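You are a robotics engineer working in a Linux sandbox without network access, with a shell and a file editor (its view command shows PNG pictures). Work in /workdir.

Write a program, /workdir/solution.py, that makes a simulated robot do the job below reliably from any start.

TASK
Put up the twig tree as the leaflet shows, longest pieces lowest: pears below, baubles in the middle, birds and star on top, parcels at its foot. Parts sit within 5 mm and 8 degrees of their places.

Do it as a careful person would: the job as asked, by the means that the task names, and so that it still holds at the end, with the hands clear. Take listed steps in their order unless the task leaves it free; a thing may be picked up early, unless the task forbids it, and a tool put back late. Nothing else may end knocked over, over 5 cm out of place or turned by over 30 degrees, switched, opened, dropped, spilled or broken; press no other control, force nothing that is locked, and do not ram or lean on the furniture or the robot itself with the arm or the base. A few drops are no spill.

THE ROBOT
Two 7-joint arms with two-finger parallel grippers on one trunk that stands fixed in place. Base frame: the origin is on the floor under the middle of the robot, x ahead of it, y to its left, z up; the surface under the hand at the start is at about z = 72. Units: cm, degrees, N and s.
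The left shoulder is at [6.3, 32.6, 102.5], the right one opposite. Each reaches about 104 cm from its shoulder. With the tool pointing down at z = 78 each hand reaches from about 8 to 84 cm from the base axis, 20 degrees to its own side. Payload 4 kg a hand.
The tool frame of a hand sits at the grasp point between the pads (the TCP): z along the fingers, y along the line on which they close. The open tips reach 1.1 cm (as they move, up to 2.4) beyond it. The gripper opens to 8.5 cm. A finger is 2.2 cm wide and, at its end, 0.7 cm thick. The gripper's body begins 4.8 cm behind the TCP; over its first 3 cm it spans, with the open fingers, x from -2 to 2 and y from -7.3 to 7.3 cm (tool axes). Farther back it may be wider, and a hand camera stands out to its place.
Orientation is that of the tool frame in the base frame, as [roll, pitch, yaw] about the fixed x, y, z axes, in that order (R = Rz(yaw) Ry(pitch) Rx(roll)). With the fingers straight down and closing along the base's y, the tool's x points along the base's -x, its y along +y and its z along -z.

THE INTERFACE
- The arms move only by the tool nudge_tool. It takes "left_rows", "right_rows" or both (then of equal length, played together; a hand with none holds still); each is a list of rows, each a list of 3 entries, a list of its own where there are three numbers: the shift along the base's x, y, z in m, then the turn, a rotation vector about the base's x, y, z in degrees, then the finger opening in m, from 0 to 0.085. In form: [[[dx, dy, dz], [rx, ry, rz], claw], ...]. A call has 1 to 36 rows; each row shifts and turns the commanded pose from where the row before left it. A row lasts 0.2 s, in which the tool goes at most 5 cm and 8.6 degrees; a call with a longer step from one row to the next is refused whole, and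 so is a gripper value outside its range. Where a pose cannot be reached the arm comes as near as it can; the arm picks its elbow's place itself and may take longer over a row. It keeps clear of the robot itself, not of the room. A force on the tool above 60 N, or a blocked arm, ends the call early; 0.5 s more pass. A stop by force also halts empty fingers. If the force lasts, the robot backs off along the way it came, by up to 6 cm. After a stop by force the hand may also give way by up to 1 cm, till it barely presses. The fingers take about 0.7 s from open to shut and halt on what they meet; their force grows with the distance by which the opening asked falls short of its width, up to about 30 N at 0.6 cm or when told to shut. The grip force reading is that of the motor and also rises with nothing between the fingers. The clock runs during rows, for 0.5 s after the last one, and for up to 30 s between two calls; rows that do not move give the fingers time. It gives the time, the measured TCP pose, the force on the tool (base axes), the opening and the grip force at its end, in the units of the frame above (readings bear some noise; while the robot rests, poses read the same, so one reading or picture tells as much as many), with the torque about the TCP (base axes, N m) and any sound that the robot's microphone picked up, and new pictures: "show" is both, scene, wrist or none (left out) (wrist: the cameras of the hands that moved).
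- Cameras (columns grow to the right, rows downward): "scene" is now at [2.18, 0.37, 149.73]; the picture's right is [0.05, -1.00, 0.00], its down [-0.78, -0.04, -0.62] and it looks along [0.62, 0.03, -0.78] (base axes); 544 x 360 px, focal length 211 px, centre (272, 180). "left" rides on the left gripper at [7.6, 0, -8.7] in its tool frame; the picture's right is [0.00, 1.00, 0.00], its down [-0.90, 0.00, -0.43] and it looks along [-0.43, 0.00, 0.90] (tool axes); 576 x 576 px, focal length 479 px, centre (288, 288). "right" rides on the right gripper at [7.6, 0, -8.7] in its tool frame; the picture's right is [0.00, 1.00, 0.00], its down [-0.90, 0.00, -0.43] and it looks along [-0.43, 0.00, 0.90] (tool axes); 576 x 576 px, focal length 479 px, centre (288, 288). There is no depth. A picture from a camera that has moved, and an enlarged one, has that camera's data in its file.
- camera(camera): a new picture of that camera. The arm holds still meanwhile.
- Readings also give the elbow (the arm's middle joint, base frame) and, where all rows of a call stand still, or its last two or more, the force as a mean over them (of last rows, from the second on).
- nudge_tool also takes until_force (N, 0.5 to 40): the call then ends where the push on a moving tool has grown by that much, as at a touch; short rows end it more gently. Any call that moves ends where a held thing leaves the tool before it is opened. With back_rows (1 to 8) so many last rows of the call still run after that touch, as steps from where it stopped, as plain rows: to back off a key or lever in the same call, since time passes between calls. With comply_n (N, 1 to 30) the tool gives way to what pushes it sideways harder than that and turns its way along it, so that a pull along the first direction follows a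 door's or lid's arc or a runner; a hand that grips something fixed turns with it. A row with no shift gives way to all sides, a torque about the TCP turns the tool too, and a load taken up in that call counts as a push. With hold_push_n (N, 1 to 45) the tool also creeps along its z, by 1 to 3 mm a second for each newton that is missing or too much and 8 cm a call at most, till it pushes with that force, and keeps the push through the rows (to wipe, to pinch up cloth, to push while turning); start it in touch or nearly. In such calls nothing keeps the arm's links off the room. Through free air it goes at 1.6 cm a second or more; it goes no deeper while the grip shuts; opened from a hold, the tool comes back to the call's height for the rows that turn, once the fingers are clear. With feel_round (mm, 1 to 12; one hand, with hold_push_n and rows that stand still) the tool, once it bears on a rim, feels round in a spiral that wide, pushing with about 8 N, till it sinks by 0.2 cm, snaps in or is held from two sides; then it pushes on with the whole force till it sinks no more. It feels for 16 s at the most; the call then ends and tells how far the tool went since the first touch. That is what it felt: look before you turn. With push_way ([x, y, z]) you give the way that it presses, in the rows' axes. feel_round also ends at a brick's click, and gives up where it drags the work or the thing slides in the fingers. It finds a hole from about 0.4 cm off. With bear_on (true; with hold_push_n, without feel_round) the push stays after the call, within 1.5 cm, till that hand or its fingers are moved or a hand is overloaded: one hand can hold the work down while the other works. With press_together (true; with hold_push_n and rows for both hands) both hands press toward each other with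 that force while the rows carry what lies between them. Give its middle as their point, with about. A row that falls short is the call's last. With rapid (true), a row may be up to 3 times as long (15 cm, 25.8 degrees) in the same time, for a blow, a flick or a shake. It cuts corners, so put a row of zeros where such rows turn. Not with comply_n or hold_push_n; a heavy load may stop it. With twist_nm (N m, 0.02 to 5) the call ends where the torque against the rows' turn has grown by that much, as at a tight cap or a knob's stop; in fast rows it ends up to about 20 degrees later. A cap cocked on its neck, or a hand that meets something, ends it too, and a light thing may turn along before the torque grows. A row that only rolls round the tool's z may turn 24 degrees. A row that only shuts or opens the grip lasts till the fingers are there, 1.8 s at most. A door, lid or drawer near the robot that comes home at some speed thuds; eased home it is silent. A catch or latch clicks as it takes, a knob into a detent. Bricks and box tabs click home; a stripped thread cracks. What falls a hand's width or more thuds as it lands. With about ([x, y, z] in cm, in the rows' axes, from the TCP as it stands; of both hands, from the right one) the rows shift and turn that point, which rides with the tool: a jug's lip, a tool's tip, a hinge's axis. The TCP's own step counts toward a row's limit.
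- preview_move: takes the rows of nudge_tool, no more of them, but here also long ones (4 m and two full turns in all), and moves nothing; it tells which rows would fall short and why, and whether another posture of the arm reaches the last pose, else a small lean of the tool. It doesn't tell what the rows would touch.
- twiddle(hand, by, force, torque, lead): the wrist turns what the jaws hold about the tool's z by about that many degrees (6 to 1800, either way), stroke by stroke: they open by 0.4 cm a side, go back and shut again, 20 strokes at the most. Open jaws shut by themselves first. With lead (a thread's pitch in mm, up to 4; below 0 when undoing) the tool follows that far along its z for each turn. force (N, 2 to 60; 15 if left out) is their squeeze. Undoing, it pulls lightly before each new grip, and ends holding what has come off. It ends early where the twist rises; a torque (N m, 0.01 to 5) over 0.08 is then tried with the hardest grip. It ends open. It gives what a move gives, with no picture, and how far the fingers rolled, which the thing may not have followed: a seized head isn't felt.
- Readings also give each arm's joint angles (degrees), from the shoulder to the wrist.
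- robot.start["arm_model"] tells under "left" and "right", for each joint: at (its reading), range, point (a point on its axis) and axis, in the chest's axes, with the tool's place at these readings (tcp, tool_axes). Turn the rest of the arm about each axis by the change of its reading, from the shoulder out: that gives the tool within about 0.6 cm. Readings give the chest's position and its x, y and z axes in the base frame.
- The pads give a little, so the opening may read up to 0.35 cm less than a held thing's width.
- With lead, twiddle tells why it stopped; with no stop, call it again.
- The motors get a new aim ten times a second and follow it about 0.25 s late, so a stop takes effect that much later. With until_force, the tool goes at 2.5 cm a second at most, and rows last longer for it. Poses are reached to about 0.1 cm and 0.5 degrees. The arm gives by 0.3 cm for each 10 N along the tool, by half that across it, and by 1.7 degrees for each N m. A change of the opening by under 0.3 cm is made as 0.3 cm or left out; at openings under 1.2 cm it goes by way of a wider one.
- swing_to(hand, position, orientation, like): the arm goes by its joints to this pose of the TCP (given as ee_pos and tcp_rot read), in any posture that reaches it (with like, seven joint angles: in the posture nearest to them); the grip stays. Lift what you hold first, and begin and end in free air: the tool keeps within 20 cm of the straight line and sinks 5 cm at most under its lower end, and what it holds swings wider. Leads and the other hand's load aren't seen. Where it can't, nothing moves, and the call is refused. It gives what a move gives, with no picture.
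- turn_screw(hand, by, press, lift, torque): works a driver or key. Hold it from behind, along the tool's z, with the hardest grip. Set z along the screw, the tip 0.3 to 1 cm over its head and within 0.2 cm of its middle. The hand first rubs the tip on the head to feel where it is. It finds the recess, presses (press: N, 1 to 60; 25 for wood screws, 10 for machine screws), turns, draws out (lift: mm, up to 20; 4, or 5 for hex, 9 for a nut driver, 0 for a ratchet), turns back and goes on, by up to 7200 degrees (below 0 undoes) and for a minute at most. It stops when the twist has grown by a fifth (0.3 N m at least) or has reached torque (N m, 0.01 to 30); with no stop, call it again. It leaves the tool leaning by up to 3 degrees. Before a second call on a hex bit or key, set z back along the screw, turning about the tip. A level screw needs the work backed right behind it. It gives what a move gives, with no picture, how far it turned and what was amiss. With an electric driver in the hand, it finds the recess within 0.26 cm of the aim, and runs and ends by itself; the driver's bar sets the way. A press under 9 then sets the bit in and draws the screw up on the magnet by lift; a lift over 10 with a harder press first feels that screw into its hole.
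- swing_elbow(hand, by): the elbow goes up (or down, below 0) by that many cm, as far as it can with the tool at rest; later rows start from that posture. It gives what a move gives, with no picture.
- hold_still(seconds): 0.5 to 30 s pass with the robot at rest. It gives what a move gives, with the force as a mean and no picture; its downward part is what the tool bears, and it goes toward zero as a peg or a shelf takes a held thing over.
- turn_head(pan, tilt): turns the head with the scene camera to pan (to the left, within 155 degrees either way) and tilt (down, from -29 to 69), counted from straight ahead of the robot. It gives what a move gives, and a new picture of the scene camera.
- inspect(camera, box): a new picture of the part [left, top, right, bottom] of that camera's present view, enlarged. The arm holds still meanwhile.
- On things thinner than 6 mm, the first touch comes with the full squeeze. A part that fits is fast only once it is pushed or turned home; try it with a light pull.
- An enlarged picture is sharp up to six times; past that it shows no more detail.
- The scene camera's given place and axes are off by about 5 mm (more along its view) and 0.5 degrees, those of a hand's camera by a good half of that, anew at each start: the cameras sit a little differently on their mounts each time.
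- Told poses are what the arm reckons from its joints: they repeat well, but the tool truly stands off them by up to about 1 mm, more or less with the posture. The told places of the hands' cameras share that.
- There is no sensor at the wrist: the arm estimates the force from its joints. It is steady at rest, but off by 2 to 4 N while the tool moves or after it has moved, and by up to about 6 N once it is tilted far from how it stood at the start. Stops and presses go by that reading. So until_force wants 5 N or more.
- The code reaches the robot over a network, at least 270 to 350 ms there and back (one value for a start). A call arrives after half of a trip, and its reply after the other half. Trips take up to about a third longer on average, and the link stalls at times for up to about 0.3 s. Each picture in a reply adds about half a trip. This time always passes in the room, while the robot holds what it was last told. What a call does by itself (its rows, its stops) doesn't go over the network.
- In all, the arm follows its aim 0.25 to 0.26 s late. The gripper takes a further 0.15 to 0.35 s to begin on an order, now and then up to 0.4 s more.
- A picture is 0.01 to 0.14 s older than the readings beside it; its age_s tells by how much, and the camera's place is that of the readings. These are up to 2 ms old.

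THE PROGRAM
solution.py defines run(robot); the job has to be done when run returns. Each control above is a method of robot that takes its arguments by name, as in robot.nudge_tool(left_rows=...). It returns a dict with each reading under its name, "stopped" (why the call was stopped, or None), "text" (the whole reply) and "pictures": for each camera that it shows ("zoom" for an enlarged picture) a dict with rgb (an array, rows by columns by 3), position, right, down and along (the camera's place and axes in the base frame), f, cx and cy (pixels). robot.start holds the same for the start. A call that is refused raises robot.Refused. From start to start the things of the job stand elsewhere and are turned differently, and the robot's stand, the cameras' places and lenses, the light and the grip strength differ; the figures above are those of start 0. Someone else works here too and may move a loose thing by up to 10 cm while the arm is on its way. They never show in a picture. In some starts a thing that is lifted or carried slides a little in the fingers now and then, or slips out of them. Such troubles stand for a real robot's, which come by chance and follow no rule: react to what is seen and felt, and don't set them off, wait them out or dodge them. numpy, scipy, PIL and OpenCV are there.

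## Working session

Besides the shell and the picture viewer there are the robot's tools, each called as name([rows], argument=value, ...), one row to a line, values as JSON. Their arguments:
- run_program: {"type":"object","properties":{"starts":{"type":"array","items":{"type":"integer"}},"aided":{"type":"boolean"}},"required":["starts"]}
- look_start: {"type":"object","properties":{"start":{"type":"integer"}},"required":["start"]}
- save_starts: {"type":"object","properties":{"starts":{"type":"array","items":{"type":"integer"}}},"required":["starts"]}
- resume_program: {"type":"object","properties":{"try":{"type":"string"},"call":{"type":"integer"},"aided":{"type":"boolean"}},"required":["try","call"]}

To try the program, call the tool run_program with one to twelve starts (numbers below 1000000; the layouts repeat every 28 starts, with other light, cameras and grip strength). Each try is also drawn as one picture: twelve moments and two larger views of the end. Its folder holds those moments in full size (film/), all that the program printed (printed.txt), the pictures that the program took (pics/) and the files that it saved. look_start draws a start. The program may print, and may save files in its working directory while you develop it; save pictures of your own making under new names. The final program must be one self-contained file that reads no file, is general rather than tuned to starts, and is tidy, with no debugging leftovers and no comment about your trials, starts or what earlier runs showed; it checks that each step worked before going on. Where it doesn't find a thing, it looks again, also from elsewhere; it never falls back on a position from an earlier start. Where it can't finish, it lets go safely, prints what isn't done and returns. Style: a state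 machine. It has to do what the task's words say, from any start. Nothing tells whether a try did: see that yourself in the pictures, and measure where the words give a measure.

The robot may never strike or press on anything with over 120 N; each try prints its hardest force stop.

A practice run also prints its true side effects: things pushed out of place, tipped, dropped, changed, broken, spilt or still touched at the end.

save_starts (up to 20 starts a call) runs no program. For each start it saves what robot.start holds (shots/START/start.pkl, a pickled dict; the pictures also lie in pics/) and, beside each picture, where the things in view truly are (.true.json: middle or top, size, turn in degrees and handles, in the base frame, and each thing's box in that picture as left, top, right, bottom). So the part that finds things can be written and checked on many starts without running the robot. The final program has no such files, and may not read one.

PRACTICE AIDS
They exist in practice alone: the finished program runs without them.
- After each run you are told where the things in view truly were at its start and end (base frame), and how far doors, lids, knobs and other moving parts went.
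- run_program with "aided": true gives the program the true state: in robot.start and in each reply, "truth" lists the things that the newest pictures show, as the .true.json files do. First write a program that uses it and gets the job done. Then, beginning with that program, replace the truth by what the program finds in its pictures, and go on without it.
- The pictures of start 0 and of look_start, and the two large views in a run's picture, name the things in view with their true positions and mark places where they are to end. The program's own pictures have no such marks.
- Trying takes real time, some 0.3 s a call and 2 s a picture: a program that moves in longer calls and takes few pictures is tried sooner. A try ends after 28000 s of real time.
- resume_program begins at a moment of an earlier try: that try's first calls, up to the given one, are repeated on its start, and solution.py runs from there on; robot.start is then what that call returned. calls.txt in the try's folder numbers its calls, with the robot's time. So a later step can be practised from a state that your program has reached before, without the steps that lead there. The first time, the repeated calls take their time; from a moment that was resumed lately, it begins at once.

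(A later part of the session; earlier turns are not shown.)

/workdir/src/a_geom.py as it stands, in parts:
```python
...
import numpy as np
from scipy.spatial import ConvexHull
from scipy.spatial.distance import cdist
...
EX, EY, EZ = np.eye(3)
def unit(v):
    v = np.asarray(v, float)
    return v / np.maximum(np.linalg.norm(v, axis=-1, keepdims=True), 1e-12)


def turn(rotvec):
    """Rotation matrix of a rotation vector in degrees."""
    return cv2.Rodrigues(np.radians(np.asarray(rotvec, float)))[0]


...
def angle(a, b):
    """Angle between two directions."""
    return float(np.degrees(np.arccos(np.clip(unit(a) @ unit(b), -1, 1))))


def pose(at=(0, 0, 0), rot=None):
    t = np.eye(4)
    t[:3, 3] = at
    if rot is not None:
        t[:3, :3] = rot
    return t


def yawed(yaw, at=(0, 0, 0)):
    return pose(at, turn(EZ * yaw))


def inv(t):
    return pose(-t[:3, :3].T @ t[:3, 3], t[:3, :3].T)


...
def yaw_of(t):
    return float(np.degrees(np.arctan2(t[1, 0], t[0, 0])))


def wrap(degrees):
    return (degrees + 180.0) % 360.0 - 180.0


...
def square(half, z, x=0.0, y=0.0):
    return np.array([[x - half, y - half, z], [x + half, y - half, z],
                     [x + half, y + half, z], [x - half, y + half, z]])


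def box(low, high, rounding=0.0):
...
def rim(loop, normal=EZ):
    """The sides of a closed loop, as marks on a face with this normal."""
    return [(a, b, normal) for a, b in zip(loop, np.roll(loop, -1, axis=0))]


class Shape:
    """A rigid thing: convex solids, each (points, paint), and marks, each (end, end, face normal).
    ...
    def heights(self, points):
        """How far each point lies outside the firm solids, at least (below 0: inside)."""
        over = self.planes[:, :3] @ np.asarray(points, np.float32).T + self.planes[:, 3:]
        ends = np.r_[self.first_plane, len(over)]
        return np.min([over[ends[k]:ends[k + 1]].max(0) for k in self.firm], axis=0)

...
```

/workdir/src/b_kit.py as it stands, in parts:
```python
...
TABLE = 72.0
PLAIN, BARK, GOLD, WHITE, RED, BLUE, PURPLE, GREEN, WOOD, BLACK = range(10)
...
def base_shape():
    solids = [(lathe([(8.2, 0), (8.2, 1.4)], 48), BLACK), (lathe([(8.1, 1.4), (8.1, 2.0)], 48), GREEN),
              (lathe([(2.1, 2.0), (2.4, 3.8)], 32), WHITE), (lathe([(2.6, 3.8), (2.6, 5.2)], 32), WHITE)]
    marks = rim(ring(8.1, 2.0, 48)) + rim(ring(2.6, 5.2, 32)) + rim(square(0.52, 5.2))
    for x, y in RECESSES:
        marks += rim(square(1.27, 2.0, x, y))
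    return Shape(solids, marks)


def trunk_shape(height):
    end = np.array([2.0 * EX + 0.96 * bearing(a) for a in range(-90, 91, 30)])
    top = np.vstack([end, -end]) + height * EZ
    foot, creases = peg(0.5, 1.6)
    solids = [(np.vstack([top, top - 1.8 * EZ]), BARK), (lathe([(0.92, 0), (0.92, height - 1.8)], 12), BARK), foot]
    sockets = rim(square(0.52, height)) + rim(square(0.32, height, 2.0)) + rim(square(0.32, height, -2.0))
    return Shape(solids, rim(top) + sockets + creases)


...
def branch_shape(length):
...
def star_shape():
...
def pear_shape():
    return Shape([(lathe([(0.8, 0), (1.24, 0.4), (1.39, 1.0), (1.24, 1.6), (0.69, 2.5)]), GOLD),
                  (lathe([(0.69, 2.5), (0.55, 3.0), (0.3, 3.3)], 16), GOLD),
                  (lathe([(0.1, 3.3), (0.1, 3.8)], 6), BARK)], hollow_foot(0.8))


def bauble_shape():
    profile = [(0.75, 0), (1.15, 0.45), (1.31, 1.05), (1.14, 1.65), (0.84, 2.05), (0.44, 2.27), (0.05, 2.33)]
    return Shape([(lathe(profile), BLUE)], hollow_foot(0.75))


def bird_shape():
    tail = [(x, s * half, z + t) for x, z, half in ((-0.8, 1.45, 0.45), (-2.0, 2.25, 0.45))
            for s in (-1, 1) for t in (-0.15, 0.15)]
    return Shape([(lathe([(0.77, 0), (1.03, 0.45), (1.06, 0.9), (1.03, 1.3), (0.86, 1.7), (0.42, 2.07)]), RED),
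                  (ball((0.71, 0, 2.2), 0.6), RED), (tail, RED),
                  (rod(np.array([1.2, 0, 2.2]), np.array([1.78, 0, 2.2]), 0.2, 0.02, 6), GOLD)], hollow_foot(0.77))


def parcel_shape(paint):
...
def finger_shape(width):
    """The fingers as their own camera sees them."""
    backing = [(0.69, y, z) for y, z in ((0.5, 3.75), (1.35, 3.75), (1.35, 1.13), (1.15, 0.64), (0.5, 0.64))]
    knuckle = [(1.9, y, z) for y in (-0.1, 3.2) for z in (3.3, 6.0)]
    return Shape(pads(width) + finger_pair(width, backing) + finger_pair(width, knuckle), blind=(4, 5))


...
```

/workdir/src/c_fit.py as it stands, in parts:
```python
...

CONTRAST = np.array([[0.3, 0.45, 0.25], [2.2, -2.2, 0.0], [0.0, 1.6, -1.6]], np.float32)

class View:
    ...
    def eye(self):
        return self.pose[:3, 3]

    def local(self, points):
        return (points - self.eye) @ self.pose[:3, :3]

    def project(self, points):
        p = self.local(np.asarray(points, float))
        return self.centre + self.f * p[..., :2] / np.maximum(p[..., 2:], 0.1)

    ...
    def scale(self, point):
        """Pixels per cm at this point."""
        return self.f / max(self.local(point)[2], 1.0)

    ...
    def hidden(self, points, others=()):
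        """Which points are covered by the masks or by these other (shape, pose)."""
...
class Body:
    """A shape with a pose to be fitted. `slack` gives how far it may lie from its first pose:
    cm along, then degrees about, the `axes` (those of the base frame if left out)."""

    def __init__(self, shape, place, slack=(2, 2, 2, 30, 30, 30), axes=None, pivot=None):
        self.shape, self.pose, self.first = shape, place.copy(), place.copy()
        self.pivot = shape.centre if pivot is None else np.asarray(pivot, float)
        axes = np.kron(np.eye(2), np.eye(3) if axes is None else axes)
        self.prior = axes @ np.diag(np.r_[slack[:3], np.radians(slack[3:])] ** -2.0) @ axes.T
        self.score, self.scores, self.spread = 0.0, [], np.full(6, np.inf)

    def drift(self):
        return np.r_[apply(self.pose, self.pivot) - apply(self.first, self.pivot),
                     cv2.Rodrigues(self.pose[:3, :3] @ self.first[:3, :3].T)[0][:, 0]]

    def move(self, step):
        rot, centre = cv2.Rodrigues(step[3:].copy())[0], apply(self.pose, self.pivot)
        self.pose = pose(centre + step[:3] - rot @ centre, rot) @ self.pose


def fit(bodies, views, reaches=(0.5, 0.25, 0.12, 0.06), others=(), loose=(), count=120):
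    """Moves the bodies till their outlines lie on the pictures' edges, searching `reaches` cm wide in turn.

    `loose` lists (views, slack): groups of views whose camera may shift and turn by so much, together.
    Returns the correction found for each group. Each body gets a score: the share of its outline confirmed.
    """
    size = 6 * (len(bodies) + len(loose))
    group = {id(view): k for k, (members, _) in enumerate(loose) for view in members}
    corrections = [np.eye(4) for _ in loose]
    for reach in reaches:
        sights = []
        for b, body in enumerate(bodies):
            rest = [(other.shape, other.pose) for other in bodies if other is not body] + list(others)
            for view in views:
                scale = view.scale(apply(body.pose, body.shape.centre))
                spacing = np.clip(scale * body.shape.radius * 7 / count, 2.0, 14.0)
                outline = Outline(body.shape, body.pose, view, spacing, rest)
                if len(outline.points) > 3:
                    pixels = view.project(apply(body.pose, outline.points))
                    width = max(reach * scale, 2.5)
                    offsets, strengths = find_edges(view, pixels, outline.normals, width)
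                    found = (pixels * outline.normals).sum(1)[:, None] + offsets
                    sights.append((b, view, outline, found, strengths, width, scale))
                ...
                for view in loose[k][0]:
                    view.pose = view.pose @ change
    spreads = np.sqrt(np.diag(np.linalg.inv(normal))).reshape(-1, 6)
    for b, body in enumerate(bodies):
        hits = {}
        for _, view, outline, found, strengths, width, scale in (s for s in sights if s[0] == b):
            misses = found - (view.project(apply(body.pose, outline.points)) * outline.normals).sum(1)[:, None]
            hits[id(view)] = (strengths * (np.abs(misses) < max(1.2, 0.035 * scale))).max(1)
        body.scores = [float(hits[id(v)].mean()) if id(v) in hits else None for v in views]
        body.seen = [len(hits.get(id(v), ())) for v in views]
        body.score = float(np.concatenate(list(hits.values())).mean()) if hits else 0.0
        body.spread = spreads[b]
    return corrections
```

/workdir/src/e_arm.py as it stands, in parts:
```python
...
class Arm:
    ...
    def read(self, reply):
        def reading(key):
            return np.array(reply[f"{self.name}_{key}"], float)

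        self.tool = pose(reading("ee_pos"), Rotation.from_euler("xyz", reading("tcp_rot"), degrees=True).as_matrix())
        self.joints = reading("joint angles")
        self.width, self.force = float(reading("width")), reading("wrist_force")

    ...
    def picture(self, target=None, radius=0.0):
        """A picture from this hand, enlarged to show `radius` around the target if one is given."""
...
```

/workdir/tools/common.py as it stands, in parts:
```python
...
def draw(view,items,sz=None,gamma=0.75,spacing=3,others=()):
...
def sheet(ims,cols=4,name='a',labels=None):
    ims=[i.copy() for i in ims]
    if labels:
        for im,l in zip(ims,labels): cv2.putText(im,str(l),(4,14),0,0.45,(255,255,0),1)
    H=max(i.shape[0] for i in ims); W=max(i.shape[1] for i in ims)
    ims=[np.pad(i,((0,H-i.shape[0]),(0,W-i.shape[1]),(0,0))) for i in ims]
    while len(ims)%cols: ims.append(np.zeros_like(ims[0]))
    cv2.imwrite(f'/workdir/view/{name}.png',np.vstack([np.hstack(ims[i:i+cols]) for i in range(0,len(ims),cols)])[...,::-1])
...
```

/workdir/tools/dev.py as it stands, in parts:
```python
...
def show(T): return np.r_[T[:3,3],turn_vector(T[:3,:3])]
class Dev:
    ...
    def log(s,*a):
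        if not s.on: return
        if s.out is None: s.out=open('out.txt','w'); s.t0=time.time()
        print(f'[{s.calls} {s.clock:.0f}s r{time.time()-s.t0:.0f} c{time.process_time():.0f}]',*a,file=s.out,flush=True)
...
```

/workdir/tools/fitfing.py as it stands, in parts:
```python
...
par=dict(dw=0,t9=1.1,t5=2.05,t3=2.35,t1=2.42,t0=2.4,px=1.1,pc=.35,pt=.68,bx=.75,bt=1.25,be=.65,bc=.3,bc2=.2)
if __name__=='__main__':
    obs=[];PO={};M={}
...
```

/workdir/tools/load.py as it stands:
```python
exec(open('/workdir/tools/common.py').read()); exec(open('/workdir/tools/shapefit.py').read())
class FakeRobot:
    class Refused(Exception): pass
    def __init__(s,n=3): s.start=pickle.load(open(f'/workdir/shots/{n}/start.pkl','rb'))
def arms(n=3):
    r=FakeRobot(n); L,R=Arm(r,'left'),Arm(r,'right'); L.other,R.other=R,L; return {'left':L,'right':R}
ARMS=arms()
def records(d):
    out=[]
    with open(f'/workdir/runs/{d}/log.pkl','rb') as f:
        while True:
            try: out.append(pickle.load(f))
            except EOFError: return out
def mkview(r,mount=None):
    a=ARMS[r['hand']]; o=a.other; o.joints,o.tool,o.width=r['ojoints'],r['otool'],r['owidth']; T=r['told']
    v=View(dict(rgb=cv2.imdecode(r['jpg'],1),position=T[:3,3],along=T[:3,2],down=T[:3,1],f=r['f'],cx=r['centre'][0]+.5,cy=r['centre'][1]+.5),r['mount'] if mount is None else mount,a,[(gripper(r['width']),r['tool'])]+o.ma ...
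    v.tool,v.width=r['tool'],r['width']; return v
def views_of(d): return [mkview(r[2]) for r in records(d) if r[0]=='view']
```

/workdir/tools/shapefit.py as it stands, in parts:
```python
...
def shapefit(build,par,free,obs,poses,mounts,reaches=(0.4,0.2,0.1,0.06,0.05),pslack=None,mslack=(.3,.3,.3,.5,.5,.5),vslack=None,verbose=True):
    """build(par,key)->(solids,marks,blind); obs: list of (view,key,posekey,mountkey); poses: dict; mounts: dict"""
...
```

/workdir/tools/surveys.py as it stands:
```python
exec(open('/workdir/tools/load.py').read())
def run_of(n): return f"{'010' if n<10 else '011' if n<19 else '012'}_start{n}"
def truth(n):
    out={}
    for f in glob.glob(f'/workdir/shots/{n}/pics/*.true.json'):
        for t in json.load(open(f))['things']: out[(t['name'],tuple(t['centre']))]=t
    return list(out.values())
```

```bash
cd /workdir && python3 - <<'E'
s=open('src/c_fit.py').read()
s=s.replace('''    """A shape with a pose to be fitted. `slack` gives how far it may lie from its first pose:
    cm along, then degrees about, the `axes` (those of the base frame if left out)."""

    def __init__(self, shape, place, slack=(2, 2, 2, 30, 30, 30), axes=None, pivot=None):
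        self.shape, self.pose, self.first = shape, place.copy(), place.copy()
''','''    """A shape with a pose to be fitted to these views. `slack` gives how far it may lie from its first pose:
    cm along, then degrees about, the `axes` (those of the base frame if left out)."""

    def __init__(self, shape, place, views, slack=FREE, axes=None, pivot=None):
        self.shape, self.pose, self.first, self.views = shape, place.copy(), place.copy(), list(views)
''')
s=s.replace('''CONTRAST = np''','''FREE, ON_TABLE, FIXED = (2, 2, 2, 30, 30, 30), (2, 2, 0.15, 0.3, 0.3, 30), (0.001,) * 6
CONTRAST = np''')
s=s.replace('def fit(bodies, views, reaches','def fit(bodies, reaches')
s=s.replace('''            for view in views:
                scale''','''            for view in body.views:
                scale''')
s=s.replace('''if id(v) in hits else None for v in views]
        body.seen = [len(hits.get(id(v), ())) for v in views]''','''if id(v) in hits else None for v in body.views]
        body.seen = [len(hits.get(id(v), ())) for v in body.views]''')
open('src/c_fit.py','w').write(s)
s=open('src/b_kit.py').read()
s=s.replace('''        marks += rim(square(1.27, 2.0, x, y))
    return Shape(solids, marks)
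''','''        solids.append((box((x - 1.2, y - 1.2, 1.4), (x + 1.2, y + 1.2, 1.9)), BLACK))
        marks += rim(square(1.27, 2.0, x, y))
    return Shape(solids, marks, blind=(4, 5, 6))


def rack_shape(half_length, half_width, height):
    top = np.array([[-1, -1, 1], [1, -1, 1], [1, 1, 1], [-1, 1, 1]]) * [half_length, half_width, height]
    return Shape([(np.vstack([top, top * [1, 1, 0]]), WOOD)], rim(top))


def leaflet_shape():
    """The leaflet on its stand, with the printed side toward -x."""
    face = np.array([[0, -21, 0.2], [0, 21, 0.2], [9.65, 21, 26.5], [9.65, -21, 26.5]])
    return Shape([(np.vstack([face, face * [-1, 1, 1] + 19.3 * EX]), WHITE)], rim(face, unit((-26.5, 0, 9.65))))
''')
open('src/b_kit.py','w').write(s)
E
cat > src/d_find.py <<'E'
# ---------------------------------------------------------------------------
# Finding things: paints in the pictures, their evidence in space, and a search for each kind's pose.
# ---------------------------------------------------------------------------

UNSEEN = 10
TABLE_TINT = np.array([-0.1, 0.24])
# Paint, weight, then the mean and the spread of (magenta, warmth, brightness), taken against the table's.
PALETTE = [
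    (PLAIN, 30, 0.0, 0.0, 0.0, 0.025, 0.05, 0.2),
    (PLAIN, 5, 0.0, 0.05, -0.6, 0.03, 0.07, 0.4),
    (PLAIN, 3, 0.02, -0.08, 0.25, 0.02, 0.04, 0.12),
    (BARK, 1, 0.12, 0.0, -0.3, 0.035, 0.09, 0.25),
    (BARK, 1, 0.12, 0.17, -1.0, 0.04, 0.12, 0.35),
    (GOLD, 0.5, -0.8, 1.2, -0.4, 0.25, 0.4, 0.4),
    (GOLD, 0.3, -0.35, 0.45, 0.2, 0.12, 0.2, 0.35),
    (WHITE, 1, 0.06, -0.22, 0.5, 0.05, 0.06, 0.25),
    (RED, 0.3, 1.1, 0.65, -0.2, 0.3, 0.25, 0.4),
    (BLUE, 0.3, 0.03, -1.4, -0.4, 0.15, 0.35, 0.4),
    (PURPLE, 0.3, 0.9, -0.6, -0.1, 0.25, 0.2, 0.45),
    (GREEN, 2, -0.5, -0.19, -0.1, 0.1, 0.07, 0.25),
    (WOOD, 2, -0.04, 0.22, 0.45, 0.05, 0.1, 0.15),
    (WOOD, 0.5, -0.2, 0.05, 0.4, 0.06, 0.07, 0.12),
    (WOOD, 0.3, -0.03, 0.38, -0.5, 0.05, 0.08, 0.4),
    (BLACK, 1, 0.07, -0.33, -0.6, 0.05, 0.08, 0.45),
]
TINT_LOW, TINT_STEP, TINT_CELLS = np.array([-1.3, -1.9, -2.2]), np.array([0.015, 0.03, 0.08]), (190, 124, 42)


@functools.cache
def paint_table():
    """The likeliest paint for each cell of the tint space."""
    axes = np.ix_(*[low + step * (np.arange(n) + 0.5) for low, step, n in zip(TINT_LOW, TINT_STEP, TINT_CELLS)])
    best, table = np.zeros(TINT_CELLS), np.zeros(TINT_CELLS, np.uint8)
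    for paint, weight, *numbers in PALETTE:
        far = sum(((axis - mean) / spread) ** 2 for axis, mean, spread in zip(axes, numbers, numbers[3:]))
        odds = weight / np.prod(numbers[3:]) * (1 + far / 10) ** -6.5
        table[odds > best] = paint
        best = np.maximum(best, odds)
    return table


def tints(view):
    """Each pixel's magenta, warmth and brightness, against those of the table in the same picture."""
    logs = np.log(cv2.GaussianBlur(view.rgb.astype(np.float32), (0, 0), 0.8) + 4)
    tint = cv2.transform(logs, np.array([[1, -2, 1], [1, 0, -1], [1 / 3, 1 / 3, 1 / 3]], np.float32))
    sample = tint[::6, ::6].reshape(-1, 3)
    sample = sample[(np.abs(sample[:, :2] - TABLE_TINT) < [0.14, 0.15]).all(1)]
    return tint - (np.median(sample, axis=0) if len(sample) > 200 else np.r_[TABLE_TINT, 4.8]).astype(np.float32)


def paint_map(view):
    """The paint at each pixel, UNSEEN where the robot is in the way."""
    cells = np.clip((tints(view) - TINT_LOW) / TINT_STEP, 0, np.subtract(TINT_CELLS, 1)).astype(np.intp)
    paints = paint_table()[cells[..., 0], cells[..., 1], cells[..., 2]]
    for shape, place in view.masks:
        for points in (apply(place, solid) for solid in shape.solids):
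            if view.local(points)[:, 2].min() > 1:
                loop = cv2.convexHull(view.project(points).astype(np.int32))
                cv2.fillConvexPoly(paints, loop, UNSEEN)
                cv2.polylines(paints, [loop], True, UNSEEN, 5)
    return paints


class Volume:
    """For each paint and each small cell of a box: how well the views agree that the cell has that paint."""

    STEP = 0.3

    def __init__(self, views, low, high):
        self.views, self.low = list(views), np.asarray(low, float)
        nx, ny, nz = self.cells = np.ceil((high - self.low) / self.STEP).astype(int)
        self.evidence = np.zeros((UNSEEN, nz, ny, nx), np.int8)
        maps = [paint_map(view) for view in views]
        for k in range(nz):
            counts = np.zeros((UNSEEN + 1, ny * nx), np.uint8)
            for view, paints in zip(views, maps):
                rot, corner = view.pose[:3, :3], self.low + k * self.STEP * EZ
                lens = np.array([[view.f, 0, view.centre[0]], [0, view.f, view.centre[1]], [0, 0, 1]])
                warp = lens @ np.column_stack([rot[0] * self.STEP, rot[1] * self.STEP, view.local(corner)])
                layer = cv2.warpPerspective(paints, warp, (nx, ny), flags=cv2.INTER_NEAREST | cv2.WARP_INVERSE_MAP,
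                                            borderValue=UNSEEN).ravel()
                seen = np.flatnonzero(layer != UNSEEN)
                counts[layer[seen], seen] += 1
            counts = counts[:UNSEEN].astype(np.float32)
            seen = counts.sum(0)
            agreement = (0.8 * counts + 0.2 * seen - 1.2 * counts[PLAIN]) / (seen + 0.7)
            self.evidence[:, k] = (100 * agreement).reshape(UNSEEN, ny, nx)

    def peaks(self, paint, width, count):
        """Places where a lump of this paint, about so wide, stands out."""
        size = int(width / self.STEP) | 1
        smooth = ndimage.uniform_filter(self.evidence[paint].astype(np.float32), (3, size, size), mode="nearest")
        cells = np.argwhere(smooth > 15)
        cells = cells[np.argsort(-smooth[tuple(cells.T)])]
        places, found = self.low + self.STEP * cells[:, ::-1], []
        while len(places) and len(found) < count:
            found.append(places[0])
            places = places[np.linalg.norm(places - places[0], axis=1) > max(width, 1.0)]
        return np.reshape(found, (-1, 3))

    def score(self, kind, rots, origins):
        """The mean evidence at the kind's probes, for stacks of rotations and origins."""
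        spots = (kind.probes @ np.swapaxes(rots, -1, -2) + (origins - self.low)[..., None, :]) / self.STEP + 0.5
        x, y, z = (np.clip(spots[..., k].astype(np.int32), 0, self.cells[k] - 1) for k in range(3))
        evidence = self.evidence[kind.probe_paints, z, y, x]
        sunk = np.maximum(TABLE - self.low[2] - self.STEP * (spots[..., 2].min(-1) - 0.5), 0)
        return evidence.mean(-1) / 100 - 0.3 * sunk

    def guesses(self, kind, count):
        """Rough poses for things of this kind, the likeliest first."""
        rng = np.random.default_rng(0)
        anchor, paint, width = kind.anchor
        turns = np.array([turn(EZ * yaw) for yaw in range(0, 360, 6)])
        rots, origins = [], []
        for place in self.peaks(paint, width, 12 * count):
            tried = turns if kind.flat else np.concatenate([turns, all_turns(4000 if kind.shape.radius > 3 else 300)])
            at = place - tried @ anchor
            if kind.flat:
                at[:, 2] = TABLE
            best = np.argsort(-self.score(kind, tried, at))[:6]
            rots, origins = rots + list(tried[best]), origins + list(at[best])
        if not rots:
            return []
        rots, origins = np.array(rots), np.array(origins)
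        freedom = np.array([1, 1, 0, 0, 0, 1] if kind.flat else [1] * 6) * np.repeat([1, 1.5 / kind.shape.radius], 3)
        for size in np.geomspace(0.5 * max(width, 1.0), 0.08, 10):
            steps = rng.normal(size=(32, 6)) * freedom * size * (np.arange(32) > 0)[:, None]
            new_rots = Rotation.from_rotvec(steps[:, 3:]).as_matrix() @ rots[:, None]
            new_origins = (origins + rots @ kind.shape.centre)[:, None] + steps[:, :3] - new_rots @ kind.shape.centre
            scores = self.score(kind, new_rots, new_origins)
            rows = np.argsort(-scores.max(1))[:max(8 * count, int(0.75 * len(rots)))]
            pick = rows, scores[rows].argmax(1)
            rots, origins, scores = new_rots[pick], new_origins[pick], scores[pick]
        guesses = []
        for place, score in zip(map(pose, origins, rots), scores):
            if score > 0.15 and all(kind.apart(place, other) > 1.5 for other in guesses):
                guesses.append(place)
        return guesses[:count]


@functools.cache
def all_turns(count):
    return Rotation.random(count, random_state=0).as_matrix()


def best_views(views, shape, place, count):
    """The views that show most of a shape at this pose, at the largest size."""
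    points = apply(place, shape.points[::max(1, len(shape.points) // 24)])
    shown = []
    for view in views:
        inside = view.inside(view.project(points))
        share = (inside & ~view.hidden(points)).mean() if inside.any() else 0
        shown.append(share ** 2 * view.scale(points.mean(0)))
    return [views[k] for k in np.argsort(shown)[::-1][:count] if shown[k] > 0.1 * max(shown)]
E
sed -i 's/^from scipy.spatial import ConvexHull/from scipy import ndimage\nfrom scipy.spatial import ConvexHull/' src/a_geom.py
cat >> src/b_kit.py <<'E'


class Kind:
    """A sort of thing. `anchor` is (point, paint, width) of a lump to find it by; `folds` is how often it
    repeats in a turn about z (0: it is round); a `flat` one always stands on the table."""

    def __init__(self, name, shape, anchor, folds=1, flat=False, holds=()):
        self.name, self.shape, self.folds, self.flat, self.holds = name, shape, folds, flat, holds
        self.anchor = (np.array(anchor[0], float),) + anchor[1:]
        self.twins = [yawed(360 * k / (folds or 12)) for k in range(folds or 12)]
        rng = np.random.default_rng(0)
        probes, paints = [], []
        for points, paint in ((shape.solids[k], shape.paints[k]) for k in shape.firm):
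            for _ in range(int(np.clip(3.5 * np.linalg.norm(np.ptp(points, axis=0)), 2, 40))):
                corners = points[rng.integers(len(points), size=3)]
                probes.append(0.8 * rng.dirichlet([0.6] * 3) @ corners + 0.2 * points.mean(0))
                paints.append(paint)
        self.probes, self.probe_paints = np.array(probes, np.float32), np.array(paints)

    def apart(self, a, b):
        """How far two poses of this kind differ, in cm at the worst point."""
        probes = self.probes[::4]
        return min(np.linalg.norm(apply(a @ twin, probes) - apply(b, probes), axis=1).max() for twin in self.twins)


BASE = Kind("base", base_shape(), ((0, 0, 4.5), WHITE, 3.5), flat=True)
RACKS = [Kind("trunk holder", rack_shape(13.5, 3, 2.2), ((0, 0, 1.8), WOOD, 4), 2, True),
         Kind("branch rack", rack_shape(11.5, 4, 2.3), ((0, 0, 1.8), WOOD, 4), 2, True)]
LEAFLET = Kind("leaflet", leaflet_shape(), ((2, 0, 3), WHITE, 4), flat=True)
PARCELS = [Kind(f"{name} parcel", parcel_shape(paint), ((0, 0, 1.2), paint, 2), 4)
           for name, paint in (("red", RED), ("white", WHITE), ("purple", PURPLE))]
TRUNKS = [Kind(f"{name} trunk piece", trunk_shape(height), ((0, 0, height - 0.9), BARK, 1.5), 2)
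          for name, height in (("long", 6.4), ("medium", 5.0), ("short", 3.6))]
BRANCHES = [Kind(f"{name} branch", branch_shape(length), ((length, 0, 3.3), GOLD, 0.9))
            for name, length in (("long", 7.9), ("medium", 6.0), ("short", 4.1))]
STAR = Kind("star", star_shape(), ((0, 0, 5.2), GOLD, 1.5), 2)
ORNAMENTS = [Kind("pear", pear_shape(), ((0, 0, 1.3), GOLD, 1.8), 0),
             Kind("bauble", bauble_shape(), ((0, 0, 1.1), BLUE, 1.8), 0),
             Kind("bird", bird_shape(), ((0, 0, 1.2), RED, 1.6))]
E
cat > /tmp/t.py <<'E'
exec(open('/workdir/tools/surveys.py').read())
COL=np.array([(128,128,128),(120,60,20),(255,200,0),(255,255,255),(255,0,0),(0,0,255),(160,0,255),(0,160,0),(255,170,130),(0,0,0),(0,255,255)],np.uint8)
ims=[]
for n,k in ((7,9),(7,22),(24,9),(16,8),(14,21),(4,24)):
    v=views_of(run_of(n))[k]; t=time.time(); a=COL[paint_map(v)]; print(time.time()-t)
    ims+=[cv2.resize(x[:460],(500,400),interpolation=cv2.INTER_AREA) for x in (v.rgb,a)]
sheet(ims,4)
E
python3 /tmp/t.py
```

```text
0.3696131706237793
0.0456547737121582
0.03653550148010254
0.0388646125793457
0.03198361396789551
0.039969682693481445
```

View /workdir/view/a.png

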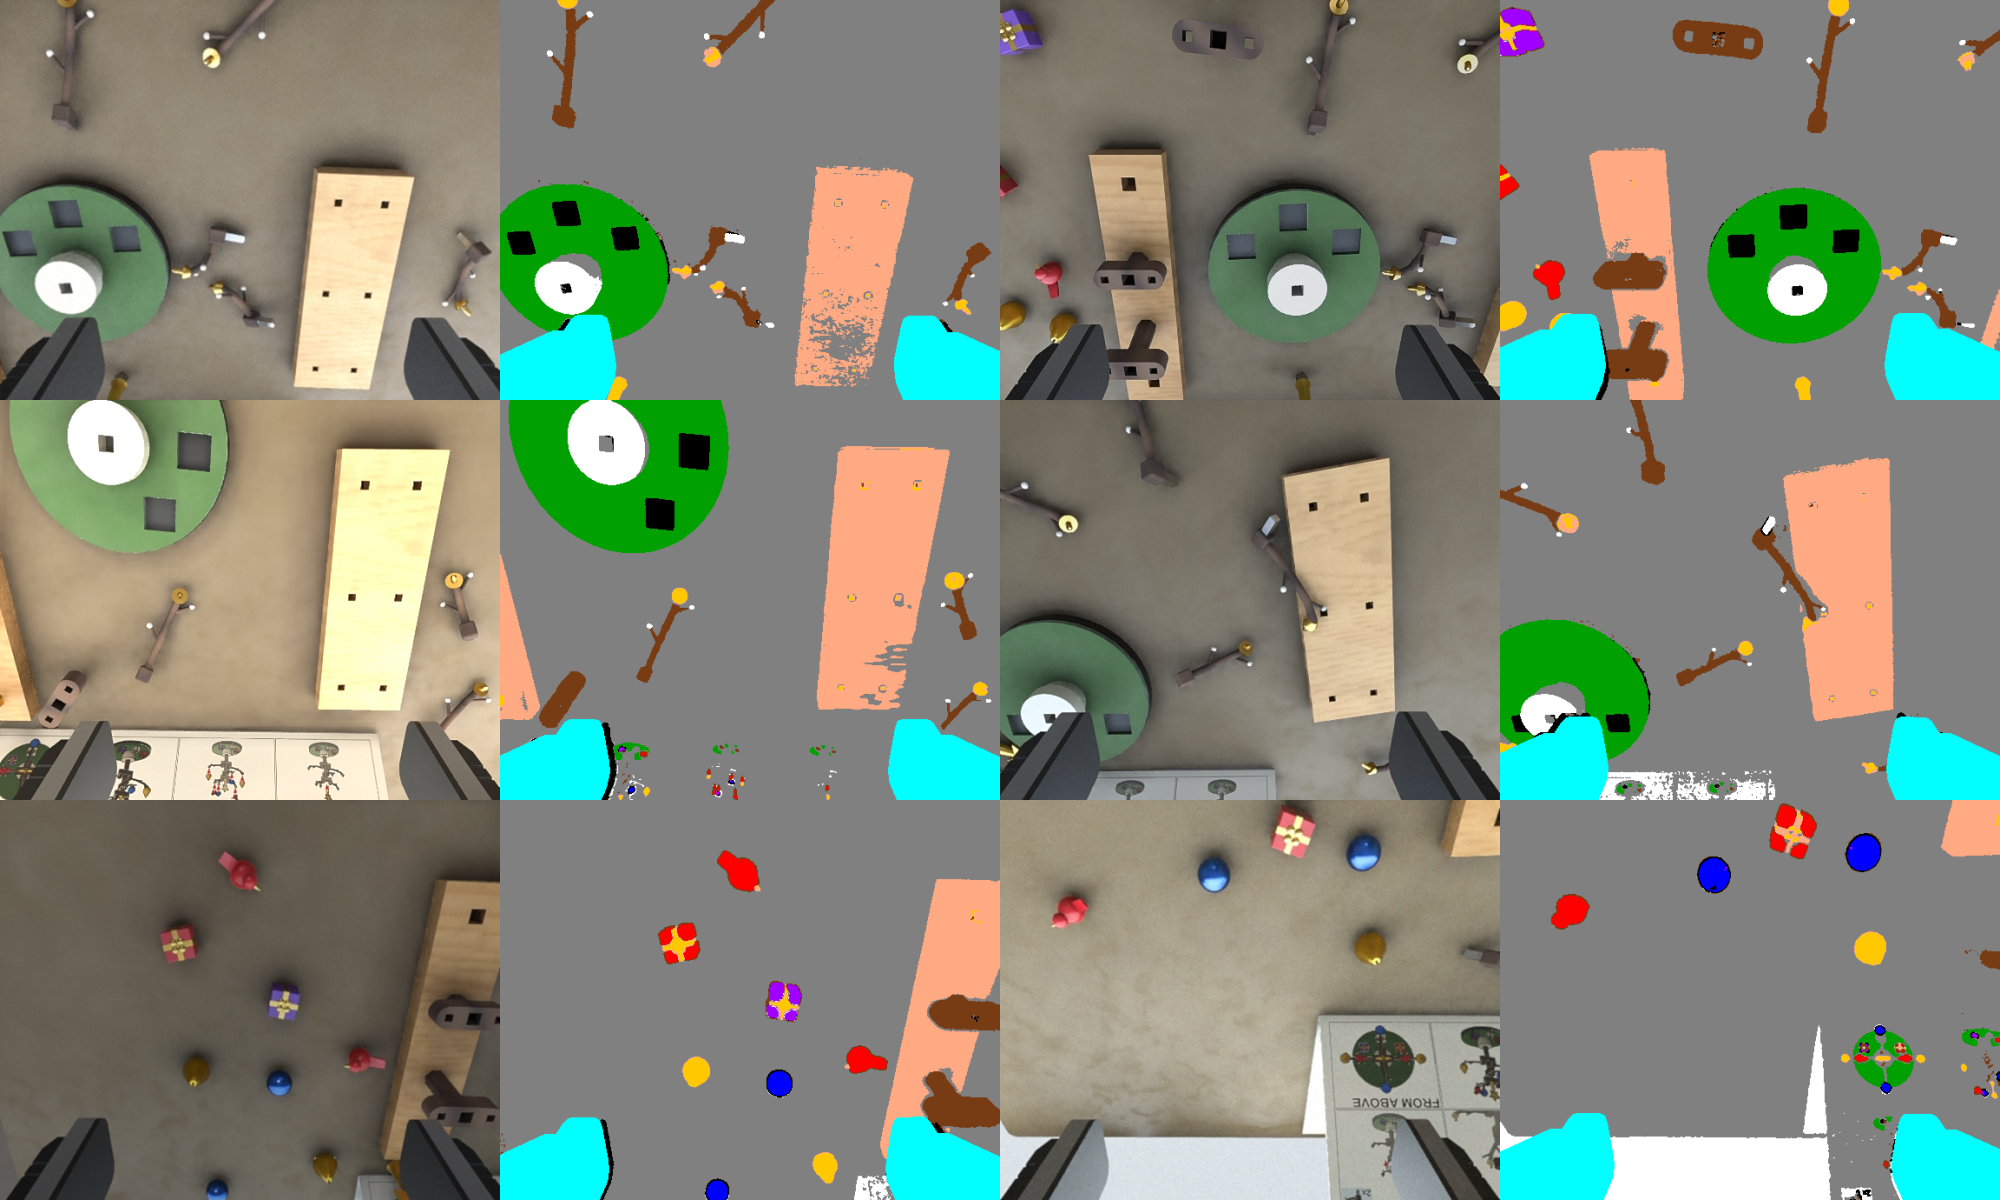

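```bash
cd /workdir && cat > /tmp/t.py <<'E'
exec(open('/workdir/tools/surveys.py').read())
V=views_of(run_of(7))
vs=[V[i] for i in (9,10,11,22,23,24,21)]
b=Body(LEAFLET.shape,pose((91,-4.7,72)),vs,ON_TABLE); t=time.time(); fit([b],(1.5,.8,.4,.2)); print(time.time()-t,show(b.pose),b.score,b.scores,b.spread)
ims=[draw(v,[(b.shape,b.pose)],400) for v in vs[1:5]]
ys,ss=np.meshgrid(np.arange(-22,22,0.055),np.arange(22,-1,-0.055)); up=unit((9.65,0,26.3))
P=apply(b.pose,ys[...,None]*EY+ss[...,None]*up+0.2*EZ)
r=[cv2.remap(v.rgb,v.project(P).astype(np.float32),None,1) for v in (V[23],V[10])]
sheet([np.hstack(ims[:2]),np.hstack(ims[2:])]+r,2)
for im in r:
    f=np.log(im.astype(float)+4); g=(f[...,0]+f[...,2]-2*f[...,1]<-0.35).astype(np.uint8); g=cv2.morphologyEx(g,cv2.MORPH_CLOSE,np.ones((15,15)))
    n,l,st,c=cv2.connectedComponentsWithStats(g)
    for s in st[1:]:
        if s[4]>500: print('y',round(-22+0.055*(s[0]+s[2]/2),2),'s',round(22-0.055*(s[1]+s[3]/2),2),s[2:4]*0.055)
E
python3 /tmp/t.py
```

```text
0.15617156028747559 [90.704 -4.803 72.16   0.037  0.099  0.402] 0.5153781771659851 [0.5626624822616577, 0.18824835121631622, 0.10950121283531189, 0.6262615919113159, 0.6237695217132568, 0.8033760786056519, 0.9345821142196655] [0.08  0.024 0.075 0.002 0.005 0.003]
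y -15.02 s 4.68 [8.03 5.94]
y -4.98 s 2.5 [4.125 1.925]
y 2.09 s 0.77 [4.51 3.63]
y 2.48 s 21.15 [2.09  1.705]
y 15.02 s 20.9 [8.36 2.2 ]
y -4.62 s 0.96 [6.05  4.015]
```

View /workdir/view/a.png

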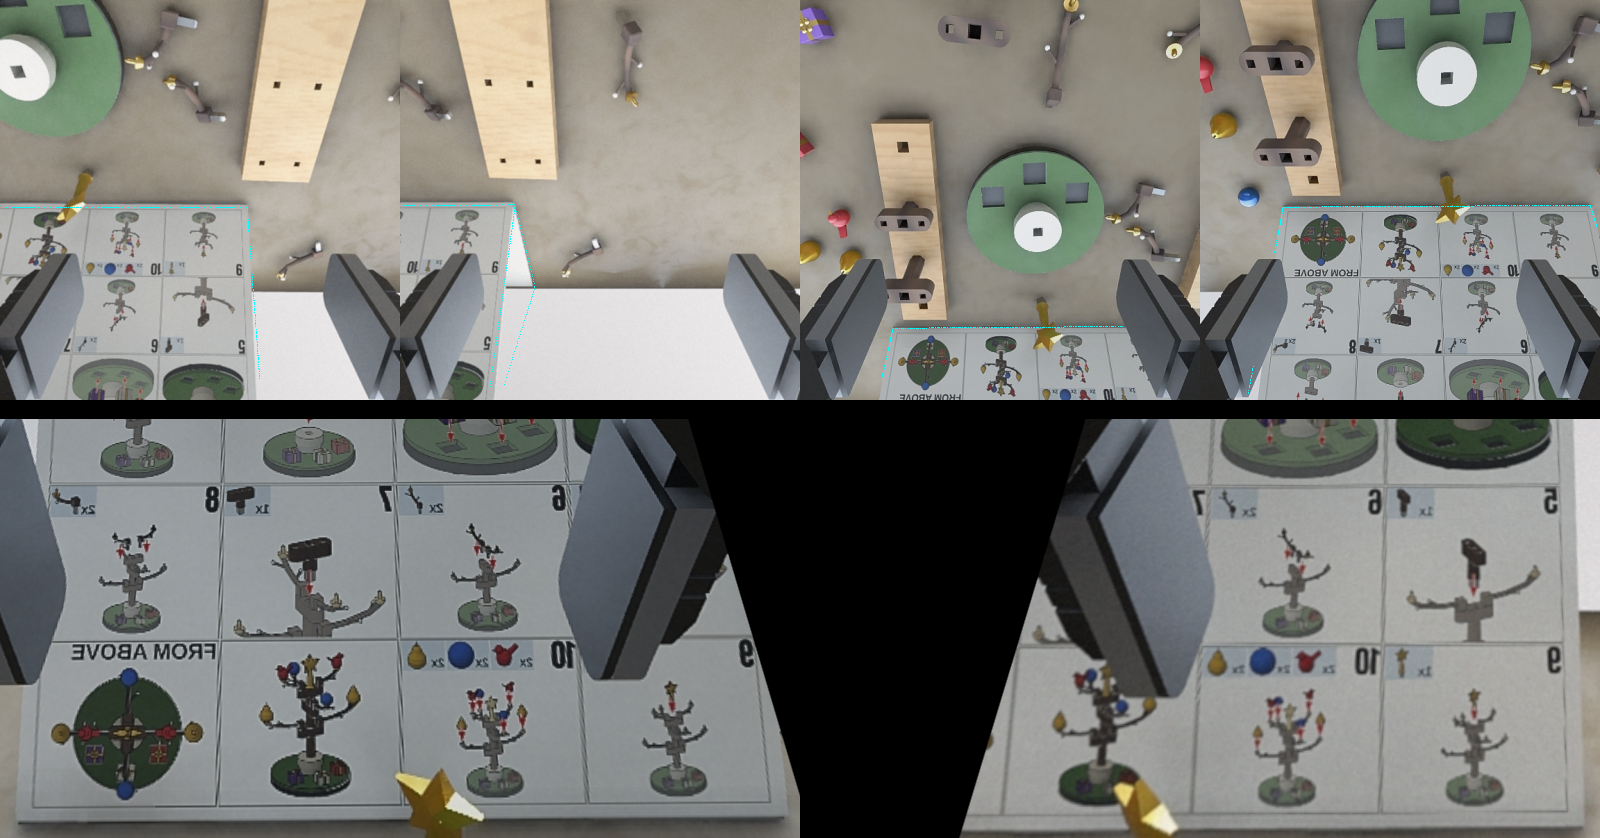

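```bash
cd /workdir && cat > /tmp/t.py <<'E'
exec(open('/workdir/tools/surveys.py').read())
V=views_of(run_of(7))
def build(p,k):
    face=np.array([[0,-p['w'],p['z']],[0,p['w'],p['z']],[p['a'],p['w'],26.5],[p['a'],-p['w'],26.5]]); n=unit((-26.5,0,p['a']))
    return [(np.vstack([face,face*[-1,1,1]+p['d']*EX]),WHITE)],rim(face,n)
obs=[(V[i],'t','t','l' if i<13 else 'r') for i in (9,10,11,21,22,23,24)]
r=shapefit(build,dict(w=21,z=0.2,a=8,d=18),['w','a','d','z'],obs,{'t':pose([90.7,-4.8,72])},{'l':np.eye(4),'r':np.eye(4)},reaches=(1.2,0.8,.5,.3,.15,.1),pslack={k:(3,3,.01,.01,.01,5) for k in 't'})
print([show(t) for t in r[1].values()],[show(t) for t in r[2].values()])
sh=Shape(*build(r[0],0)); sheet([draw(V[i],[(sh,r[1]['t'])],480) for i in (10,11,23,24)],4)
print([t for t in truth(7) if 'leaf' in t['name']])
E
python3 /tmp/t.py
```

```text
med|res| mm [0.09, 0.2, 0.16, 0.12, 0.08, 0.06, 0.1]
w=21.036, a=8.589?, d=18.091?, z=0.173?
[array([90.421, -5.133, 72.   ,  0.001,  0.   ,  0.052])] [array([ 0.098,  0.526,  0.638,  0.536, -0.354, -0.103]), array([-0.208, -0.216,  0.127,  0.169, -0.262, -0.09 ])]
[]
```

View /workdir/view/a.png

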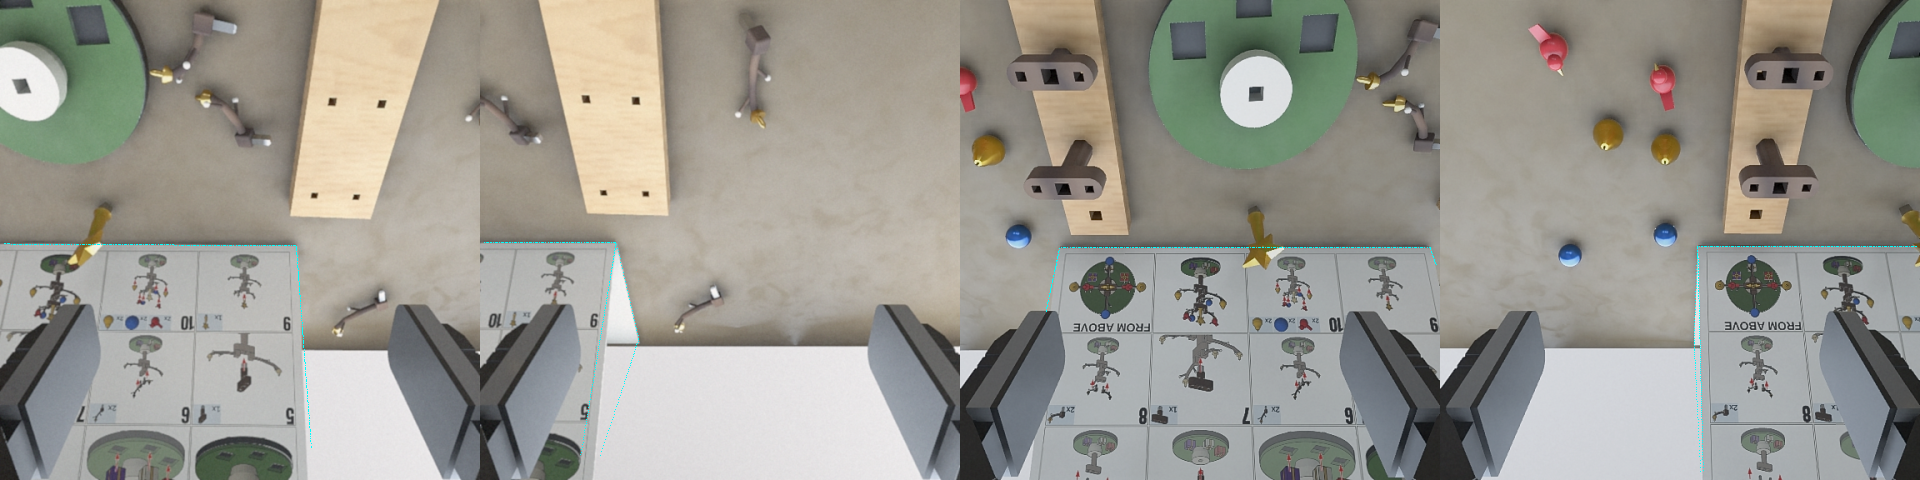

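```bash
cd /workdir && python3 - <<'E'
s=open('src/b_kit.py').read()
a=s.index('def leaflet_shape'); b=s.index('def trunk_shape')
s=s[:a]+'''def leaflet_shape():
    """The leaflet on its stand, its printed side toward -x, with the green plates of its lowest pictures."""
    face = np.array([[0, -21, 0.2], [0, 21, 0.2], [9, 21, 26.5], [9, -21, 26.5]])
    lean = turn(EY * 18.9)
    plates = [(box((0, y - wide, up - high), (0.1, y + wide, up + high)) @ lean.T, GREEN)
              for y, up, wide, high in ((-15, 4.9, 2.2, 2.4), (-5, 2.6, 1.8, 0.8), (5, 2.2, 1.3, 0.7), (15, 2.2, 1.3, 0.7))]
    stand = np.vstack([face, face * [-1, 1, 1] + 18.2 * EX])
    return Shape([(stand, PLAIN)] + plates, rim(face, -lean @ EX), blind=range(1, 5))


'''+s[b:]
s=s.replace("((2, 0, 3), WHITE, 4), flat","((1.6, -15, 4.6), GREEN, 2.5), flat")
s=s.replace("for k in shape.firm):\n            for _","for k in shape.firm if shape.paints[k] != PLAIN):\n            for _")
open('src/b_kit.py','w').write(s)
E
cat >> src/d_find.py <<'E'


class Thing:
    """A thing on the table: its kind, its pose, and how well the pictures bear that out."""

    def __init__(self, kind, place, merit=0.0):
        self.kind, self.pose, self.merit = kind, place, merit

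    @property
    def solid(self):
        return self.kind.shape, self.pose

    @property
    def centre(self):
        return apply(self.pose, self.kind.shape.centre)

    def overlaps(self, other):
        if np.linalg.norm(self.centre - other.centre) > self.kind.shape.radius + other.kind.shape.radius:
            return False
        return any((a.kind.shape.heights(apply(inv(a.pose) @ b.pose, b.kind.probes)) < 0).mean() > 0.2
                   for a, b in ((self, other), (other, self)))


def sightings(volume, kind, count, known):
    """Things of this kind that the volume suggests, fitted to its views."""
    found = []
    for place in volume.guesses(kind, count):
        if any(Thing(kind, place).overlaps(other) for other in known):
            continue
        views = best_views(volume.views, kind.shape, place, 5)
        body = Body(kind.shape, place, views, ON_TABLE if kind.flat else FREE)
        fit([body], ((1.5, 0.8) if kind.flat else ()) + (0.5, 0.3, 0.15), [other.solid for other in known])
        found.append(Thing(kind, body.pose, body.score * volume.score(kind, body.pose[:3, :3], body.pose[:3, 3])))
        found[-1].dev = (body.score, found[-1].merit / max(body.score, 1e-6))  #D
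    return found


def find(volume, wanted, known=()):
    """Things of the wanted kinds (a kind may be listed twice), the best founded first; some may be missing."""
    wanted, found = list(wanted), []
    seen = [thing for kind in dict.fromkeys(wanted) for thing in sightings(volume, kind, 3 * wanted.count(kind) + 1, known)]
    DEV.seen = seen  #D
    for thing in sorted(seen, key=lambda thing: -thing.merit):
        if thing.kind in wanted and thing.merit > 0.12 and not any(map(thing.overlaps, [*known, *found])):
            wanted.remove(thing.kind)
            found.append(thing)
    return found


def calibrate(arms, finger_views, views=(), things=()):
    """Corrects each hand camera's mount by its own fingers, and by large things that both cameras see."""
    bodies = [Body(finger_shape(view.width), view.tool, [view], FIXED) for view in finger_views]
    for thing in things:
        sights = [best_views([v for v in views if v.hand is arm], *thing.solid, 5) for arm in arms]
        bodies.append(Body(*thing.solid, sum(sights, []), ON_TABLE))
    groups = [([v for v in [*finger_views, *views] if v.hand is arm], (0.3, 0.3, 0.5, 0.5, 0.5, 0.5)) for arm in arms]
    reaches = (0.2, 0.1, 0.06, 0.04) if things else (0.5, 0.3, 0.2, 0.1, 0.05, 0.03)
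    for arm, correction in zip(arms, fit(bodies, reaches, loose=groups, count=300)):
        arm.mount = arm.mount @ correction
    for thing, body in zip(things, bodies[len(finger_views):]):
        thing.pose = body.pose
    DEV.cal = bodies  #D
E
cat >> tools/common.py <<'E'
class _Dev:
    def log(s,*a): pass
    def view(s,v): pass
    def dump(s,r): pass
DEV=_Dev()
E
cat > tools/detect.py <<'E'
exec(open('/workdir/tools/surveys.py').read())
PARTS=PARCELS+TRUNKS+2*BRANCHES+[STAR]+2*ORNAMENTS
KINDS={k.name:k for k in PARTS+[BASE,LEAFLET]+RACKS}
def detect(n,verbose=True):
    V=views_of(run_of(n)); A=list(ARMS.values()); F=[V[0],V[13]]; S=V[1:13]+V[14:]; ts=[time.time()]
    for a in A: a.mount=np.eye(4)
    for v in F: v.masks=[]
    corr=fit([Body(finger_shape(v.width),v.tool,[v],FIXED) for v in F],(0.5,0.3,0.2,0.1,0.05,0.03),loose=[([v for v in V if v.hand is a],(0.3,0.3,0.5,.5,.5,.5)) for a in A],count=300)
    for a,c in zip(A,corr): a.mount=c
    ts.append(time.time())
    vol=Volume(S,(22,-60,72.15),(108,62,82)); ts.append(time.time())
    big=find(vol,[BASE,LEAFLET]+RACKS); ts.append(time.time())
    calibrate(A,F,S,[t for t in big if t.kind is not LEAFLET]); ts.append(time.time())
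    parts=find(vol,PARTS,big); ts.append(time.time())
    if verbose: print(n,np.diff(ts).round(1),[show(inv(c)@a.mount).round(2) for a,c in zip(A,corr)])
    return V,S,vol,big,parts
def report(n,big,parts):
    T=truth(n); errs=[]
    for t in T:
        c=[p for p in big+parts if t['name'].split()[-1] in p.kind.name and (t['name'].split()[0] in p.kind.name or t['name'].split()[0] in('tree','tiny'))]
        if not c: print('   none for',t['name']); continue
        p=min(c,key=lambda p:np.linalg.norm(p.centre-t['centre'])); P=p.kind.shape.firm_points; ce=apply(p.pose,(P.min(0)+P.max(0))/2)
        if 'parcel' in t['name']: ce=apply(p.pose,(0,0,1.2))
        e=ce-t['centre']; tilt=angle(p.pose[:3,2],EZ); dy=wrap((yaw_of(p.pose)-t['yaw'])*(p.kind.folds))/(p.kind.folds or 1)
        errs.append(np.linalg.norm(e))
        if np.linalg.norm(e)>0.6 or abs(tilt-t['tilt'])>6 or abs(dy)>6: print('  ',p.kind.name,e.round(2),'tilt',round(tilt),t['tilt'],'dyaw',round(dy),np.round(p.dev,2))
    print('   n',len(big),len(parts),'med err',np.median(errs).round(2),'worst',[(p.kind.name,np.round(p.dev,2).tolist()) for p in sorted(big+parts,key=lambda p:p.merit)[:3]])
if __name__=='__main__':
    for n in map(int,sys.argv[1:]):
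        V,S,vol,big,parts=detect(n); report(n,big,parts)
        pickle.dump(([(t.kind.name,t.pose,t.dev) for t in big+parts],[a.mount for a in ARMS.values()]),open(f'/workdir/view/world{n}.pkl','wb'))
E
python3 tools/detect.py 7 0
```

```text
7 [ 0.1  2.3  2.9  0.5 19.1] [array([-0.01,  0.03, -0.01,  0.11,  0.04, -0.  ]), array([ 0.  ,  0.02, -0.02,  0.1 , -0.06, -0.14])]
   red parcel [ 0.07 -0.05  0.  ] tilt 180 0 dyaw 0 [0.96 0.49]
   purple parcel [-1.08 11.86 -0.05] tilt 179 0 dyaw 6 [0.94 0.43]
   purple parcel [ 0.02 -0.04 -0.05] tilt 179 0 dyaw 0 [0.94 0.43]
   none for long trunk piece
   pear [-0.34  0.03 -0.11] tilt 33 0 dyaw 0 [0.75 0.86]
   pear [-0.03  0.05 -0.07] tilt 14 0 dyaw 0 [0.82 0.86]
   medium trunk piece [25.52 -8.25  2.06] tilt 6 0 dyaw -2 [0.5  0.77]
   medium branch [-28.72   5.84  -0.43] tilt 43 90 dyaw 66 [0.61 0.62]
   bauble [ 0.2   0.08 -0.15] tilt 73 0 dyaw 0 [0.84 0.87]
   bauble [ 0.04  0.1  -0.15] tilt 83 0 dyaw 0 [0.97 0.89]
   short trunk piece [0.21 0.23 1.39] tilt 127 0 dyaw -33 [0.33 0.76]
   n 2 17 med err 0.19 worst [('medium branch', [0.25, 0.6]), ('short trunk piece', [0.33, 0.76]), ('long branch', [0.66, 0.52])]
0 [ 0.1  1.9  3.3  0.1 18.6] [array([ 0.05, -0.05,  0.02, -0.23, -0.25, -0.12]), array([ 0.01, -0.  ,  0.01, -0.  , -0.06, -0.03])]
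   none for tree base
   red parcel [ 5.04  6.34 -0.16] tilt 1 0 dyaw 41 [0.91 0.5 ]
   purple parcel [-0.51  0.32  0.2 ] tilt 41 0 dyaw 15 [0.36 0.53]
   pear [-0.08 -0.02 -0.18] tilt 10 0 dyaw 0 [0.72 0.85]
   pear [-0.3   0.05 -0.29] tilt 25 0 dyaw 0 [0.73 0.86]
   none for medium trunk piece
   bauble [ 0.1  -0.05 -0.31] tilt 51 0 dyaw 0 [0.87 0.89]
   medium branch [-37.52 -22.87  -0.44] tilt 42 90 dyaw 46 [0.64 0.37]
   bauble [ 0.18 -0.01 -0.37] tilt 20 0 dyaw 0 [0.82 0.85]
   n 1 16 med err 0.3 worst [('purple parcel', [0.36, 0.53]), ('long branch', [0.64, 0.37]), ('medium branch', [0.64, 0.37])]
```

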